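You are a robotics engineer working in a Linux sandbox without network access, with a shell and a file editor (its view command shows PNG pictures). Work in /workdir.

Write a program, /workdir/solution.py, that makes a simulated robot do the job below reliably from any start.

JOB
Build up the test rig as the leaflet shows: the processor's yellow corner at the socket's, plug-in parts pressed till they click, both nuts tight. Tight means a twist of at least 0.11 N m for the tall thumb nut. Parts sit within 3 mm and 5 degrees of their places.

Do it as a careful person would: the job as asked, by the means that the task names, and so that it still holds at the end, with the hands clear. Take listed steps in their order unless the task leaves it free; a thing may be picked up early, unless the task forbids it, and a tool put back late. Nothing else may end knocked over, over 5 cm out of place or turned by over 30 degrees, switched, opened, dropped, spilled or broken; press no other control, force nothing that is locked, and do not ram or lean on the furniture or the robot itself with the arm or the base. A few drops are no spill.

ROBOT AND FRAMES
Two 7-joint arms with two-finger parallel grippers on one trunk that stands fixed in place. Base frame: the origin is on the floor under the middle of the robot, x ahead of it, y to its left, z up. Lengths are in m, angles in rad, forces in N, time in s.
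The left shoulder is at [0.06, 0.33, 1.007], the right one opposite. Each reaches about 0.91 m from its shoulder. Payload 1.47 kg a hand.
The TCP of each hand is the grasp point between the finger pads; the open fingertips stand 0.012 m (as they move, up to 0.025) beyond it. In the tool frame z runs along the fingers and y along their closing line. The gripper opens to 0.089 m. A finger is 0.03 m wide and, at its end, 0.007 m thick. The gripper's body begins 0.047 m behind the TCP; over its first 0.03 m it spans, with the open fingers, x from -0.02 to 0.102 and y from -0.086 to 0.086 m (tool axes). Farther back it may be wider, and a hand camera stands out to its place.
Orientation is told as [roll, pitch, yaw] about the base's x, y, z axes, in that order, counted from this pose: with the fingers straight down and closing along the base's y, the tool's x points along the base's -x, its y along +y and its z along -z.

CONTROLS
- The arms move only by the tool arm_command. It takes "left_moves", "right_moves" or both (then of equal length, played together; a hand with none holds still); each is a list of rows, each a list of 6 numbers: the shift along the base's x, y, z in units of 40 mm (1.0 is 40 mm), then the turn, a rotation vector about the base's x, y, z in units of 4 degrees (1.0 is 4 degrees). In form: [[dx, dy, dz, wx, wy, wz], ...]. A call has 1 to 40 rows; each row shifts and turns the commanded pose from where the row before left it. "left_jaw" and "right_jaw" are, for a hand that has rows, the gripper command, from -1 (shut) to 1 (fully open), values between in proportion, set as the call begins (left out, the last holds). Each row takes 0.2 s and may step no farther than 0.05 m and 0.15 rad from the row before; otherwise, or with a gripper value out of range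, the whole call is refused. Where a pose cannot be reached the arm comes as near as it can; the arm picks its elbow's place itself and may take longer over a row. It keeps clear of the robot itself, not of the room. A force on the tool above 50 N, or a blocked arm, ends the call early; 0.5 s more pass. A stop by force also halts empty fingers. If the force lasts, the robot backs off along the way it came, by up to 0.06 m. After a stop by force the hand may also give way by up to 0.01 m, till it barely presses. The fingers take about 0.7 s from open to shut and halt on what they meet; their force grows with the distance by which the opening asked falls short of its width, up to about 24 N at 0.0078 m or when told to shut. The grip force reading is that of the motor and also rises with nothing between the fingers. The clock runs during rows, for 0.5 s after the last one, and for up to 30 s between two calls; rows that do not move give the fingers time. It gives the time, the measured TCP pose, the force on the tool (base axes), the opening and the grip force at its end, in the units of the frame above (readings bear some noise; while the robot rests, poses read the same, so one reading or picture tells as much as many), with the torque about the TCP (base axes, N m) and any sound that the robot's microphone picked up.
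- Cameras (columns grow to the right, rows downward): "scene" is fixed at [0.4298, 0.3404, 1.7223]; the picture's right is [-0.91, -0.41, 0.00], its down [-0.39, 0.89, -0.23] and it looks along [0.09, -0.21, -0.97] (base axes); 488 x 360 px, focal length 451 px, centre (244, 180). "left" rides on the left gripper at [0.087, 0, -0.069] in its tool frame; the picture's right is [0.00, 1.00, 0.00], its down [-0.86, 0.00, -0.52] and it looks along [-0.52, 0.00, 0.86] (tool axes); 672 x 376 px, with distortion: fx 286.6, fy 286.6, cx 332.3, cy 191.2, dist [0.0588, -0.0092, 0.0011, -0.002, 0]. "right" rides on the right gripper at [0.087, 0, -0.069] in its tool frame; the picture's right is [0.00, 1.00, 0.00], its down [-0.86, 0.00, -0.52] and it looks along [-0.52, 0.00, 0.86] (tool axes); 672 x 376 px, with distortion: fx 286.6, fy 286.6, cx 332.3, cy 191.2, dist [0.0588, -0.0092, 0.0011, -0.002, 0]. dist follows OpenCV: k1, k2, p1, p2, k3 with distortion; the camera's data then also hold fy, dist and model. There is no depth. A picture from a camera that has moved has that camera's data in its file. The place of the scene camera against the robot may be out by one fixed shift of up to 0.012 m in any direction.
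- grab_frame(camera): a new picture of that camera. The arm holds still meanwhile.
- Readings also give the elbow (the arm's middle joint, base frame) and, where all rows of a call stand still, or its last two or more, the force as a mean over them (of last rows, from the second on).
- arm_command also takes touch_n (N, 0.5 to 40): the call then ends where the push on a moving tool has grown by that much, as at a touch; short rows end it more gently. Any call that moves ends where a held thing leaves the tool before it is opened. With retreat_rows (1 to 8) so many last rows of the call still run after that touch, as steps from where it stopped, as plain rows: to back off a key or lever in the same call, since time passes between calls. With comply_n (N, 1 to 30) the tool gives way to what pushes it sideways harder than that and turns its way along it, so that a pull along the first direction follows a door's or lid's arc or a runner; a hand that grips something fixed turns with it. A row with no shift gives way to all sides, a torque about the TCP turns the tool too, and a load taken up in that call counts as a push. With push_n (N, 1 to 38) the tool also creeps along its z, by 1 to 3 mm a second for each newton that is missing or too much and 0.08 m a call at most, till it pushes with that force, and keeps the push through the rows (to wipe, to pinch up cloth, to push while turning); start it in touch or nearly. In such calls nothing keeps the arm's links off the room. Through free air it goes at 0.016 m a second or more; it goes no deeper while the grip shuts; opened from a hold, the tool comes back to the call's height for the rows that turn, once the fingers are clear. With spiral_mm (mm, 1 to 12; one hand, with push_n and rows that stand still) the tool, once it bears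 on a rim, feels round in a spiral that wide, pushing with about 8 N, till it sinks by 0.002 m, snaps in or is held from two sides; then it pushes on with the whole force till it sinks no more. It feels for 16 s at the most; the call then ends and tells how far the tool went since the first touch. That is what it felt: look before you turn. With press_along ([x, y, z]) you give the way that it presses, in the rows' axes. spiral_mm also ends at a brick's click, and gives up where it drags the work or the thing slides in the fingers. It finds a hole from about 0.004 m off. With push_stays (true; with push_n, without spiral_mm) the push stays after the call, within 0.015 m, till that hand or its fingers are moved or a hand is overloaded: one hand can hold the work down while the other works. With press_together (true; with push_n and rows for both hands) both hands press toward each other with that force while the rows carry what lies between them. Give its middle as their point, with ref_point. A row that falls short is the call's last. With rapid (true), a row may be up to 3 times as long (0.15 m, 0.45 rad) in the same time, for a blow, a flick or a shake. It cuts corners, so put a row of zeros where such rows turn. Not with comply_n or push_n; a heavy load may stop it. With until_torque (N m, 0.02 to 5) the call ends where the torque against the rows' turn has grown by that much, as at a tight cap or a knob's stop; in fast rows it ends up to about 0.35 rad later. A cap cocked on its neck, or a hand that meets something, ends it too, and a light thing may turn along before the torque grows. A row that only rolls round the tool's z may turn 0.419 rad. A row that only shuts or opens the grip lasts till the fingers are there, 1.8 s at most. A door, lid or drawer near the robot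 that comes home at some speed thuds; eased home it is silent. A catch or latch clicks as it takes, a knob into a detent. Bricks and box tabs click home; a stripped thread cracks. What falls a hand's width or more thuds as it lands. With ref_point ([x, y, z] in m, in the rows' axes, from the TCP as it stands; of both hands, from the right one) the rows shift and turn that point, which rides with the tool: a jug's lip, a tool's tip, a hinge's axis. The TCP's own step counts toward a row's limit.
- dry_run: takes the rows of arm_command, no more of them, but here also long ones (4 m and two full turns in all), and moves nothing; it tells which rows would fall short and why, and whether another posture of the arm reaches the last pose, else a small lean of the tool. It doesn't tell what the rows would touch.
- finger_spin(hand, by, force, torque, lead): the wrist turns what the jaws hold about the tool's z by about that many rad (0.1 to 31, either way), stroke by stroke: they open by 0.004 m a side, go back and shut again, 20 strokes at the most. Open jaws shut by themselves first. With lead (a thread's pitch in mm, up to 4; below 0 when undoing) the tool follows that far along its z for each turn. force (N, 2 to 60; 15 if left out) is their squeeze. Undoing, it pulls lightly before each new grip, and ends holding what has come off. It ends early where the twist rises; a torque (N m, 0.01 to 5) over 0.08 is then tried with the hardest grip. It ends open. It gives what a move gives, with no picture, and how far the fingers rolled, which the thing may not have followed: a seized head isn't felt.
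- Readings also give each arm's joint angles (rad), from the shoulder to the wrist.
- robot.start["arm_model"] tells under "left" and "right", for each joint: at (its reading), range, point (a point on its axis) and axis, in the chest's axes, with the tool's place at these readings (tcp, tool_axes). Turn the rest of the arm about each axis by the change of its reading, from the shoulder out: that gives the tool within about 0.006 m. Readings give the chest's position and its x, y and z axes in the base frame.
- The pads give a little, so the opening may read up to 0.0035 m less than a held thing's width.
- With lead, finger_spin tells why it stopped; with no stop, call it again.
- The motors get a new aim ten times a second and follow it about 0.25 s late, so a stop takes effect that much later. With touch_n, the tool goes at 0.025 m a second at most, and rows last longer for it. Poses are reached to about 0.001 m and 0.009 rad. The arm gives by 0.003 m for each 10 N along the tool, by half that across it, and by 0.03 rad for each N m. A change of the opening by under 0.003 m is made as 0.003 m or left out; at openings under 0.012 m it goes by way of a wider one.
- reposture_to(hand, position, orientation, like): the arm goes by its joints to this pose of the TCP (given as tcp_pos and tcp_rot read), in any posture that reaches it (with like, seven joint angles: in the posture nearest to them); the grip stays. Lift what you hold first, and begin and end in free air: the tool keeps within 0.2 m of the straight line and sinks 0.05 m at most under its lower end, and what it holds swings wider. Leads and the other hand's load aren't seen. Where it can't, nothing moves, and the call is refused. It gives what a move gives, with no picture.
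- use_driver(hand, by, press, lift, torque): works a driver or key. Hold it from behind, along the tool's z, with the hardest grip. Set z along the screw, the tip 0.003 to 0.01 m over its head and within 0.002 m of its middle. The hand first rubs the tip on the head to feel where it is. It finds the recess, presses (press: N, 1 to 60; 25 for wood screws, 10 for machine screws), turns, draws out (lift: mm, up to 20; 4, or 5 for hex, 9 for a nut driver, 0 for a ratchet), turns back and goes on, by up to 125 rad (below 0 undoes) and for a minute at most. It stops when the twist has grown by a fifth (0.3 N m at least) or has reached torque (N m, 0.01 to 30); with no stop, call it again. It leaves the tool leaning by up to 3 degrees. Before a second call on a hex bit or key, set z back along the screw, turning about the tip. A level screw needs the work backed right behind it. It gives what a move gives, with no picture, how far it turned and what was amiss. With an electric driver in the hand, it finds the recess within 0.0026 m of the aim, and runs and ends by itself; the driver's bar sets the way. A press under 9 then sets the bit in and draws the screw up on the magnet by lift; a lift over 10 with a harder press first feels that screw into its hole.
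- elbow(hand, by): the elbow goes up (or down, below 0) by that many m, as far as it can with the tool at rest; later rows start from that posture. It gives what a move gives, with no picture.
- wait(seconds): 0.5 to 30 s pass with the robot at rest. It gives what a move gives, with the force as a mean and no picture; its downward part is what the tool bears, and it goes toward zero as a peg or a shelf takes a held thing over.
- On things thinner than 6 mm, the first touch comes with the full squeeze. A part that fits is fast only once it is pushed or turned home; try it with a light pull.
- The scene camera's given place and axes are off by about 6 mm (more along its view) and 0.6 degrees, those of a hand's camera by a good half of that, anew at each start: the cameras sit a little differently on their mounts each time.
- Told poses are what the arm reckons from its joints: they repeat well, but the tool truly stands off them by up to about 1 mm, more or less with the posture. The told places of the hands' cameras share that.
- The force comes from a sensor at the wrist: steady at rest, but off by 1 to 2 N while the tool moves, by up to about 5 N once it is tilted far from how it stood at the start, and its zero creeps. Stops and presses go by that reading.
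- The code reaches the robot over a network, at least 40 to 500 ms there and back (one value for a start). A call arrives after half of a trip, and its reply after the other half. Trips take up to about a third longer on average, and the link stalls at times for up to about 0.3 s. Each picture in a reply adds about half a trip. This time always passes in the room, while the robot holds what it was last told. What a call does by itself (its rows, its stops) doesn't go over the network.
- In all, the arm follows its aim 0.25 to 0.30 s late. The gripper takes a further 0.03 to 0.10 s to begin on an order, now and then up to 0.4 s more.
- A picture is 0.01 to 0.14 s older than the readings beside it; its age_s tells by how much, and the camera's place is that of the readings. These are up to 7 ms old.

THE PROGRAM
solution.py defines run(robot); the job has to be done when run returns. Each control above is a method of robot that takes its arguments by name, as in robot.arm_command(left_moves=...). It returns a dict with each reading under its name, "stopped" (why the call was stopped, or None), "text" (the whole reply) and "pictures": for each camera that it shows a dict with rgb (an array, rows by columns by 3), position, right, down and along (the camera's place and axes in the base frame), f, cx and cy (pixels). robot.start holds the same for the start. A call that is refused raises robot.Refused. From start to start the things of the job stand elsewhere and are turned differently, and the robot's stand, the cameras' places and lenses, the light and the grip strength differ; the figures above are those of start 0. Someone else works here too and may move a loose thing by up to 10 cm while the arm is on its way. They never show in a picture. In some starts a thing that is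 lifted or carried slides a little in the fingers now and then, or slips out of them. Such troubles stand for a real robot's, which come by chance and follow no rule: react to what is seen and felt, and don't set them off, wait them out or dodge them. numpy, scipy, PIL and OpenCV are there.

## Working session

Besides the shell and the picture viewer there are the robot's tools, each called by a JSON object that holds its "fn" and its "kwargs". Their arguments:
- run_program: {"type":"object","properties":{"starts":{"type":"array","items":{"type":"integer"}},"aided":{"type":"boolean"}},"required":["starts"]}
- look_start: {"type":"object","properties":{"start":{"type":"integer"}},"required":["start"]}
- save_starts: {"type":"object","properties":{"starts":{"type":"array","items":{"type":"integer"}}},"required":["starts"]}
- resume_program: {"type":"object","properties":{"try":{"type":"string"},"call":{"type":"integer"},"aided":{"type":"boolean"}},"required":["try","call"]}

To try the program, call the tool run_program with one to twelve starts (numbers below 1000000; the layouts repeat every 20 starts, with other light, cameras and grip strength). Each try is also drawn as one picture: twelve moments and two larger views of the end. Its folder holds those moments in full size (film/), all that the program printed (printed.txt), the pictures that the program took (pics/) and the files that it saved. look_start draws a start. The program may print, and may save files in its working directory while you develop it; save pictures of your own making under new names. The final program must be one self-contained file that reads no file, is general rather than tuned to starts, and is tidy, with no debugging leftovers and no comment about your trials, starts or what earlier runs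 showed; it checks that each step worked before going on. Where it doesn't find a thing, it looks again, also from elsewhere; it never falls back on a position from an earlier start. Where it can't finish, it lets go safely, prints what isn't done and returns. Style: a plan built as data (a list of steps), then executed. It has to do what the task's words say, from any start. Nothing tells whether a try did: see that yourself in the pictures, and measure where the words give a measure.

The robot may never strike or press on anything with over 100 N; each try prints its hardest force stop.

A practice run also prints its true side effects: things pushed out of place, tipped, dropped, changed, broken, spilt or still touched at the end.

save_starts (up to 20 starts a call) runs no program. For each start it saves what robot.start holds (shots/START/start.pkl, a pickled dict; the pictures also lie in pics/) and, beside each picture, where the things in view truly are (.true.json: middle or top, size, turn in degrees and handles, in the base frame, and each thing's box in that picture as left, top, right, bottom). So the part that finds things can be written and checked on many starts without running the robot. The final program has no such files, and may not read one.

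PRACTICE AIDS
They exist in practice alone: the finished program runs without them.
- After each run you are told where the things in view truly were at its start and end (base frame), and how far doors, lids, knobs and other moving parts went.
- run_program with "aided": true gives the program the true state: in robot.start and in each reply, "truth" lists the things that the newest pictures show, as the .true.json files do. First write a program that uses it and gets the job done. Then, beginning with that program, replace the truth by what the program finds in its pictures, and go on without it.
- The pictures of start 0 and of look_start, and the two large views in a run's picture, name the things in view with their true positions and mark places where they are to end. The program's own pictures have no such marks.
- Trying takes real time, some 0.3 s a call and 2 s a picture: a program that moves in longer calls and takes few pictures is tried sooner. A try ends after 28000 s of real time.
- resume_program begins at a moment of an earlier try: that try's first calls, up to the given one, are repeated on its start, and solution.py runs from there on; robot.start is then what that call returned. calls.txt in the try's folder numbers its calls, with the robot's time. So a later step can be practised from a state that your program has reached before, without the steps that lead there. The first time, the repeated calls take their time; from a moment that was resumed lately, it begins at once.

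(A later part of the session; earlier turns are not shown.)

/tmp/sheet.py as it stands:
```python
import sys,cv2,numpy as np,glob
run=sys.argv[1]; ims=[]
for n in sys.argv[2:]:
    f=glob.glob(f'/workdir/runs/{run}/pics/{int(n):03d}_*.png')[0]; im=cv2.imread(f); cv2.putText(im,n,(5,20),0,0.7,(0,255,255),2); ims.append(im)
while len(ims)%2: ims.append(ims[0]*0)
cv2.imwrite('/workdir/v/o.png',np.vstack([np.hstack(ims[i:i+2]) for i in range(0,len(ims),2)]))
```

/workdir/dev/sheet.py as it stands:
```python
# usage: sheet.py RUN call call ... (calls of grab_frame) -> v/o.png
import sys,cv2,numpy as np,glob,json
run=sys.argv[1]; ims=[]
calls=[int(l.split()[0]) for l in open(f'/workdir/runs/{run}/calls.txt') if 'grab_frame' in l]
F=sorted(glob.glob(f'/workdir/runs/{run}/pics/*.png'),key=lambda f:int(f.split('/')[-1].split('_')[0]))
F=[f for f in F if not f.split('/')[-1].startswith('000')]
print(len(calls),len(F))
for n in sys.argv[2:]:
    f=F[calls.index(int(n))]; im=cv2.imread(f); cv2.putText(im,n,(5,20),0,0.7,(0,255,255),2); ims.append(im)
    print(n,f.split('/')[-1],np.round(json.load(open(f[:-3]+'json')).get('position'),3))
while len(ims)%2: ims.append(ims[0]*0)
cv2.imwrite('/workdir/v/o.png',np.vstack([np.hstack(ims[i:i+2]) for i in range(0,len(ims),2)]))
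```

```bash
cd /workdir; cat src/h_grasp.py
```

```text
# ---------------------------------------------------------------- grasps and routes

CARRY_Z = TABLE_Z + 110  # nothing on the table is as high as this
LEANS = (-25.5, 50.5)
HAND_BODY = Shape([box((-20, 102), (-86, 86), (-77, -47), FINGER_GREY),
                   box((-45, 110), (-70, 70), (-260, -77), FINGER_GREY)], 20)


def distance(points, thing, limit):
    """About how far the nearest of some points is from a thing, if that is under the limit."""
    shape, points = thing.shape, apply(inverse(thing.pose), points)
    points = points[((points > shape.low - limit) & (points < shape.high + limit)).all(1)]
    if not len(points):
        return limit
    return min(limit, *[(points @ prism.normals.T - prism.offsets).max(1).min() for prism in shape.prisms])


def clearance(tool, opening, obstacles, limit=6.0):
    """How far the hand is from the obstacles, up to the limit; its body has to keep clear of the table, too."""
    pieces = [*fingers(tool, opening), Thing("hand", HAND_BODY, tool)]
    vertices = np.vstack([piece.vertices for piece in pieces])
    points = np.vstack([apply(thing.pose, thing.shape.points) for thing in obstacles])
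    points = points[points[:, 2] > vertices[:, 2].min() - limit]
    return min(*[distance(points, piece, limit) for piece in pieces], *[distance(vertices, thing, limit) for thing in obstacles],
               pieces[-1].vertices[:, 2].min() - TABLE_Z - 3)


def roomiest_opening(tool, width, spares, obstacles):
    """The opening round a held width that leaves the fingers most room on both sides, and that room."""
    closed = clearance(tool, width, obstacles)
    return max((min(closed, spare, clearance(tool, width + 2 * spare, obstacles)), width + 2 * spare)
               for spare in spares)[::-1]


def support(shape, pose):
    """The plane just over the table on which a shape lies, in its own frame, as (normal, level)."""
    return pose[2, :3], (shape.vertices @ pose[2, :3]).min() + 1.2


def best_grip(hold, tip, planes):
    """Slides fingers that point as `tip` does till they cover the hold well and stay over the planes.

    Returns the tool's pose in the part's frame and the area that a pad covers.
    """
    outline = apply(tip, FINGER.prisms[0].corners * (1, 0, 1))
    across = np.linspace(-hold.half, hold.half, 21)
    face = np.array([(x, 0, z) for x in across for z in np.linspace(hold.floor, hold.top, 21)])
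    seen = apply(inverse(tip) @ hold.frame, face)
    sides, depths = (grid.ravel() for grid in np.meshgrid(np.arange(-20, 20.5), np.arange(-15, 15, 0.25)))
    allowed = depths < seen[:, 2].min() + 30
    for normal, level in planes:
        allowed &= (outline @ normal).min() + sides * (normal @ tip[:3, 0]) + depths * (normal @ tip[:3, 2]) > level - 0.25
    sides, depths = sides[allowed], depths[allowed]
    if not len(sides):
        return None, 0.0
    covered = (np.abs(seen[:, 0] - sides[:, None]) < 14.5) & (seen[:, 2] < depths[:, None] - 0.8)
    areas = covered.mean(1) * 2 * hold.half * (hold.top - hold.floor)
    off_centre = np.abs(covered @ face[:, 0]) / np.maximum(covered.sum(1), 1)
    best = np.argmax(np.sqrt(areas) - 0.4 * off_centre - 0.03 * np.abs(sides) + 0.02 * depths)
    return tip @ at(sides[best], 0, depths[best] - finger_reach(hold.width)), areas[best]


def carried(tool, things=()):
    """The tool's pose raised till the fingers and what they hold pass over everything."""
    lowest = min(thing.vertices[:, 2].min() for thing in (*fingers(tool, 20), Thing("hand", HAND_BODY, tool), *things))
    return raised(tool, max(0, CARRY_Z - lowest))


def overhead(arm, tool, things=()):
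    """The carrying pose over a tool's pose; far out, the fingers point outward to keep it in reach."""
    middle, sideways = at(*tool[:3, 3]), unit(np.cross(tool[:3, 3] - arm.kinematics.shoulder, UP))
    for angle in (0, 5, 10, 15):
        tilt = middle @ frame(axes=rotation(sideways * angle * DEG)) @ inverse(middle)
        pose = carried(tilt @ tool, moved(things, tilt))
        if arm.reaches(raised(pose, 10)):
            return pose
    return carried(tool, things)


@dataclass
class Route:
    """One way to hold a part and to get it somewhere."""
    cost: float
    grip: np.ndarray  # the tool in the part's frame
    width: float  # between the pads
    opening: float  # to take it
    grounded: bool = False  # the fingertips have to reach down to what the part lies on
    arm: Arm = None
    target: np.ndarray = None  # where the part is let go or handed over
    release: float = None  # the opening to let go of it
    onward: object = None  # the route of the arm that takes the part over


def cost_of(route):
    return route.cost if route else np.inf


def workable(tool, roll=0.3):
    return abs(tool[2, 1]) < roll and tool[2, 2] < 0 and LEANS[0] < lean_of(tool) < LEANS[1]


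def slant(tool):
    """What it costs that the fingers do not point straight down."""
    return (np.arccos(np.clip(-tool[2, 2], -1, 1)) / DEG / 20) ** 2


def strain(arm, tool, others=()):
    """How awkward it is for an arm to bring its tool to a pose and to some others."""
    costs = []
    for goal in (tool, *others):
        angles = arm.kinematics.posture(goal)
        if angles is None:
            return np.inf
        straight_wrist = max(0, 1 - abs(angles[5]) / 0.3)
        costs.append(0.06 / (arm.kinematics.margin(angles) + 0.05) + 4 * straight_wrist)
    return max(costs) + max(0, -tool[1, 3] * arm.outward) / 400


def lifting(arm, part, pose, grip):
    """How awkward it is to hold a part at a pose and to lift it from there."""
    low = strain(arm, pose @ grip)
    return low if low == np.inf else max(low, strain(arm, overhead(arm, pose @ grip, [Thing(part.name, part.shape, pose)])))


def placed(route, part, poses, obstacles, bound=np.inf):
    """The route led on to the best of some (cost, pose of the part), or None if it would cost more than the bound."""
    best = None
    for cost, pose in sorted(poses, key=lambda entry: entry[0]):
        cost += route.cost
        if cost < bound:
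            cost += lifting(route.arm, part, pose, route.grip)
        if cost < bound:
            release, spare = roomiest_opening(pose @ route.grip, route.width, (4, 2.5, 1.5), obstacles)
            if spare > 0.5 and cost + 0.5 / spare < bound:
                bound = cost + 0.5 / spare
                best = replace(route, cost=bound, target=pose, release=release)
    return best


def by_holds(part, step, arms, obstacles, targets):
    """The cheapest route that takes a part by one of its holds, or None.

    `targets(hold, tip)` gives the plane that the fingers have to stay over, and a list of (cost, pose of the part).
    """
    options = []
    for hold in step.holds:
        for flip in (0, 180):
            for angle in range(-180, 180, 5):
                tip = hold.pointing(flip, angle)
                if workable(part.pose @ tip, 0.77):
                    plane, poses = targets(hold, tip)
                    if poses:
                        options.append((slant(part.pose @ tip) + min(cost for cost, _ in poses), poses, hold, tip, plane))
    best, resting = None, [support(part.shape, part.pose)] if part.on is None else []
    for least, poses, hold, tip, plane in sorted(options, key=lambda option: option[0]):
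        if least > cost_of(best):
            break
        grip, area = best_grip(hold, tip, [plane, *resting])
        if area < 25:
            continue
        efforts = {arm: lifting(arm, part, part.pose, grip) for arm in arms}
        if min(efforts.values()) == np.inf:
            continue
        opening, room = roomiest_opening(part.pose @ grip, hold.width, (7, 4, 2.5), obstacles)
        for arm in arms if room > 1.2 else ():
            cost = slant(part.pose @ tip) + 100 / area + 1.5 / room + efforts[arm]
            best = placed(Route(cost, grip, hold.width, opening, arm=arm), part, poses, obstacles, cost_of(best)) or best
    return best


def to_seat(step, rig):
    height = step.lead_in if step.fixing in ("drop", "screw") else 0
    poses = [seat @ at(z=height) for seat in step.seats(rig)]

    def targets(hold, tip):
        allowed = workable(tip, 0.05) and (step.fixing not in ("drop", "screw") or slant(tip) < 0.025)
        return hold and (UP, hold.floor), [(slant(tip), pose) for pose in poses if allowed]

    return targets


def free_spots(room):
    """The best places to set something down, as (cost, place), from how far each cell is from the bare table's end."""
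    costs = np.where(room > 32, 40 / (room + 1) + np.linalg.norm(CELLS - (480, 0), axis=2) / 200, np.inf)
    spots = []
    while len(spots) < 6 and costs.min() < np.inf:
        cell = np.unravel_index(costs.argmin(), costs.shape)
        spots.append((costs[cell], CELLS[cell]))
        costs[np.linalg.norm(CELLS - CELLS[cell], axis=2) < 60] = np.inf
    return spots


def to_table(shape, resting, room):
    """Onto free spots, let go so little tilted that the part falls into the given resting attitude."""
    footprint = apply(resting, shape.points[::5] - shape.middle)
    places = []
    for cost, spot in free_spots(room):
        for yaw in range(0, 360, 45):
            cells = np.clip((apply(at(*spot, 0, yaw), footprint)[:, :2] - AREA[0]) / CELL, 0, np.array(room.shape) - 1).astype(int)
            places.append((cost + 60 * np.mean(room[tuple(cells.T)] < 5), at(*spot, 0, yaw)))

    def targets(_, tip):
        lean = lean_of(resting @ tip)
        tilt = np.clip(np.clip(lean, LEANS[0] + 0.5, LEANS[1] - 0.5) - lean, -20, 20)
        attitude = resting @ frame(axes=rotation(tip[:3, 1] * tilt * DEG))
        if not workable(attitude @ tip):
            return None, []
        centred = on_table(shape, shifted(attitude, -apply(attitude, shape.middle)))
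        return support(shape, attitude), [(cost + abs(tilt) / 10 + slant(attitude @ tip), place @ centred) for cost, place in places]

    return targets
```

```bash
cd /workdir; python dev/sheet.py 036_start64 207 211 243 247; python - <<'E'
import cv2,numpy as np
im=cv2.imread('/workdir/v/o.png')
T=[im[r*376+170:r*376+320,c*672+260:c*672+410] for r in (0,1) for c in (0,1)]
cv2.imwrite('/workdir/v/o.png',cv2.resize(np.hstack(T),None,fx=2.4,fy=2.4,interpolation=cv2.INTER_CUBIC))
E
```

```text
204 204
207 240_left.png [0.563 0.042 0.97 ]
211 244_left.png [0.562 0.043 0.908]
243 281_right.png [0.561 0.132 0.968]
247 285_right.png [0.56  0.132 0.906]
```

View /workdir/v/o.png

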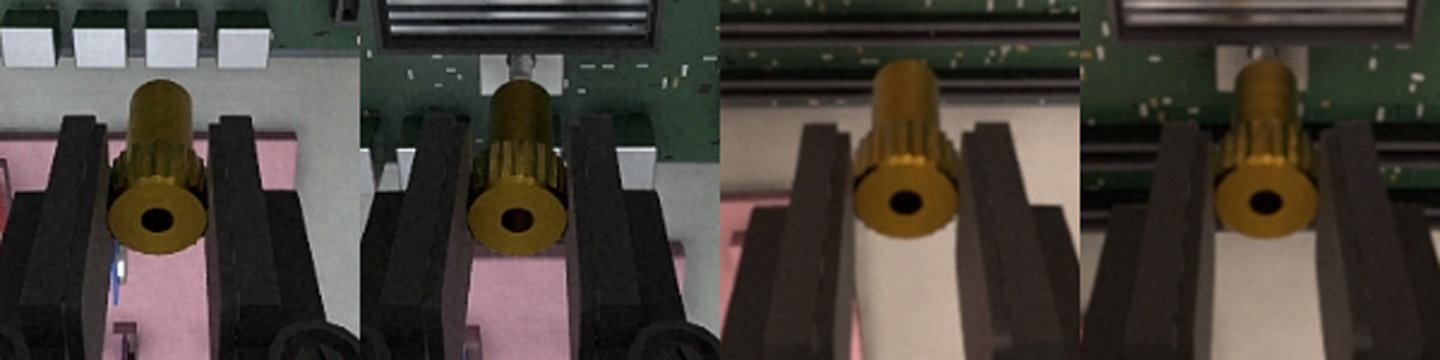

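```bash
cd /workdir; grep -n -A22 "^def seatings" src/h_pinch.py; grep -n -A16 "^def drag" src/h_pinch.py; cat mkdrop.sh; awk '{t=$2; if (t-p>12 && $4!="finger_spin") print; p=t}' runs/036_start61/calls.txt
```

```text
98:def seatings(part, step, arms, rig, obstacles):
99-    """The routes to the seat for a part that could be taken from any side, with deep and with shallow grips."""
100-    routes, targets = [], to_seat(step, rig)
101-    for hold in step.holds:
102-        for floor in np.arange(hold.floor, max(hold.floor + 1, hold.top - 4.5), max(2, (hold.top - hold.floor - 5) / 4)):
103-            for tip in [hold.pointing(flip, lean) for flip in (0, 180) for lean in (0, -20, 20)]:
104-                poses = targets(hold, tip)[1]
105-                grip, area = best_grip(hold, tip, [(UP, floor)]) if poses else (None, 0)
106-                routes += [placed(Route(150 / area, grip, hold.width, hold.width + 10, arm=arm), part, poses, obstacles)
107-                           for arm in arms if area > 15]
108-    return [route for route in routes if route]
109-
110-
111-class Hands:
112-    """Hands on one part, as boxes that hold them shut and open, to tell how near they come to another."""
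113-
114-    BOX_EDGES = np.unique([np.roll((along, a, b), k) for along in np.linspace(0, 1, 5)
115-                           for a in (0, 1) for b in (0, 1) for k in range(3)], axis=0)
116-
117-    def __init__(self, routes):
118-        self.grips = np.float32([route.grip for route in routes])
119-        self.boxes = np.float32([self.half(route.width / 2, route.opening / 2, finger_reach(route.width)) for route in routes])
120-        low, high = self.boxes[:, :, :1], self.boxes[:, :, 1:]
209:def drag(part, seat, arms):
210-    """A route on which shut fingers bear on the top of a part that has all but reached its seat, or None."""
211-    if not is_close(part.pose, seat, 5, 9):
212-        return None
213-    top = apply(part.pose, (0, 0, part.shape.high[2] + finger_reach(0)))
214-    tools = [tool_pose(top, heading(seat) + yaw) for yaw in range(0, 360, 90)]
215-    routes = [Route(strain(arm, overhead(arm, tool), [tool]), inverse(part.pose) @ tool, 0, 0, True, arm, seat)
216-              for arm in arms for tool in tools]
217-    return min([route for route in routes if route.cost < np.inf], key=cost_of, default=None)
218-
219-
#!/bin/bash
# mkdrop.sh 'python expression in start giving the steps (k: with drop, 100+k: without)'
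cd /workdir; ./mk.sh > /dev/null; python - "$1" <<'E'
import sys
open('/workdir/solution.py','a').write(open('/workdir/dev/drop.py').read().replace('@STEPS@',sys.argv[1]))
E
python -m py_compile solution.py && wc -l solution.py
39 107.9 s reposture_to
387 1016.3 s reposture_to
403 1060.8 s reposture_to
```

```bash
cd /workdir; sed -n 368,412p runs/036_start61/calls.txt | tr '\n' ';'; cat dev/drop.py; python dev/sheet.py 036_start61 $(sed -n 368,412p runs/036_start61/calls.txt | grep grab | awk '{print $1}' | sed -n '2p;3p;4p;9p;10p;15p')
```

```text
368 964.2 s arm_command;369 964.3 s grab_frame;370 968.8 s arm_command;371 972.9 s reposture_to;372 973.9 s arm_command;373 974.0 s grab_frame;374 977.6 s arm_command;375 977.7 s grab_frame;376 978.9 s arm_command;377 979.0 s grab_frame;378 980.8 s arm_command;379 985.2 s reposture_to;380 985.3 s grab_frame;381 988.0 s reposture_to;382 988.1 s grab_frame;383 990.8 s reposture_to;384 990.9 s grab_frame;385 997.0 s reposture_to;386 997.1 s grab_frame;387 1016.3 s reposture_to;388 1017.1 s arm_command;389 1017.2 s grab_frame;390 1020.9 s arm_command;391 1021.0 s grab_frame;392 1022.3 s arm_command;393 1022.4 s grab_frame;394 1024.3 s arm_command;395 1028.7 s reposture_to;396 1029.0 s grab_frame;397 1031.6 s reposture_to;398 1031.7 s grab_frame;399 1034.4 s reposture_to;400 1034.5 s grab_frame;401 1040.6 s reposture_to;402 1040.8 s grab_frame;403 1060.8 s reposture_to;404 1061.6 s arm_command;405 1061.8 s grab_frame;406 1065.3 s arm_command;407 1065.4 s grab_frame;408 1066.7 s arm_command;409 1066.8 s grab_frame;410 1068.5 s arm_command;411 1069.7 s arm_command;412 1071.3 s arm_command;
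# ======== dev: deliberate drops, to practise the recovery
import re as _re
_DROP = [None]; _FORCE = [False]
_bring = Bench.travel
def _dbring(b, part, target, _b=Builder.bring):
    if _DROP[0] is None: return _b(b, part, target)
    rng, _DROP[0] = _DROP[0], None; arm = part.on; b.rise(arm)
    f = rng.choice([0, rng.uniform(0.05, 0.8)], p=[0.5, 0.5])
    end = carried(target @ inverse(part.in_tool), [Thing('p', part.shape, target)]); start = arm.pose
    if f and arm.reaches(end):
        mid = arm.kinematics.forward(arm.reading('joint angles') * (1 - f) + f * arm.kinematics.posture(end))[0]
        mid = raised(mid, start[2, 3] - mid[2, 3])
        if arm.reaches(mid): b.travel(arm, mid)
    else: arm.move(raised(start, -rng.uniform(10, 50)))
    way = (end[:3, 3] - start[:3, 3]) if f else UP
    arm.command(rows_between(arm.pose, shifted(arm.pose, 30 * unit(way)), 8), **{f'{arm.side}_jaw': float(np.clip(2 * (arm.opening + 22) / FULL_OPENING - 1, -1, 1))}); arm.aim = arm.pose
    if rng.uniform() < 0.2 or _FORCE[0]: part.misses = (at(999, 999, 999),) * 5
    raise Trouble('DELIBERATE DROP')
Builder.bring = _dbring
def _run(robot):
    b = Builder(robot); b.get_bearings()
    start = int(_re.search(r'start(\d+)', _os.getcwd()).group(1)); rng = np.random.default_rng(start)
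    for k in @STEPS@:
        step = PLAN[abs(k) % 100]; _DROP[0] = rng if 0 <= k < 100 or k >= 200 else None; _FORCE[0] = k >= 200
        try: b.carry_out(step)
        except (Trouble, Impasse) as t:
            print('FAILED', step.name, t)
            try: b.withdraw(step)
            except Trouble as t: print('withdraw', t)
        finally: _pk.dump(_FITS, open('fits.pkl', 'wb'))
    b.withdraw(step)
150 150
373 417_left.png [0.333 0.226 0.946]
375 419_left.png [0.332 0.226 0.881]
377 421_left.png [0.332 0.226 0.869]
389 434_left.png [0.332 0.227 0.946]
391 436_left.png [0.332 0.225 0.881]
402 447_left.png [0.25  0.139 0.946]
```

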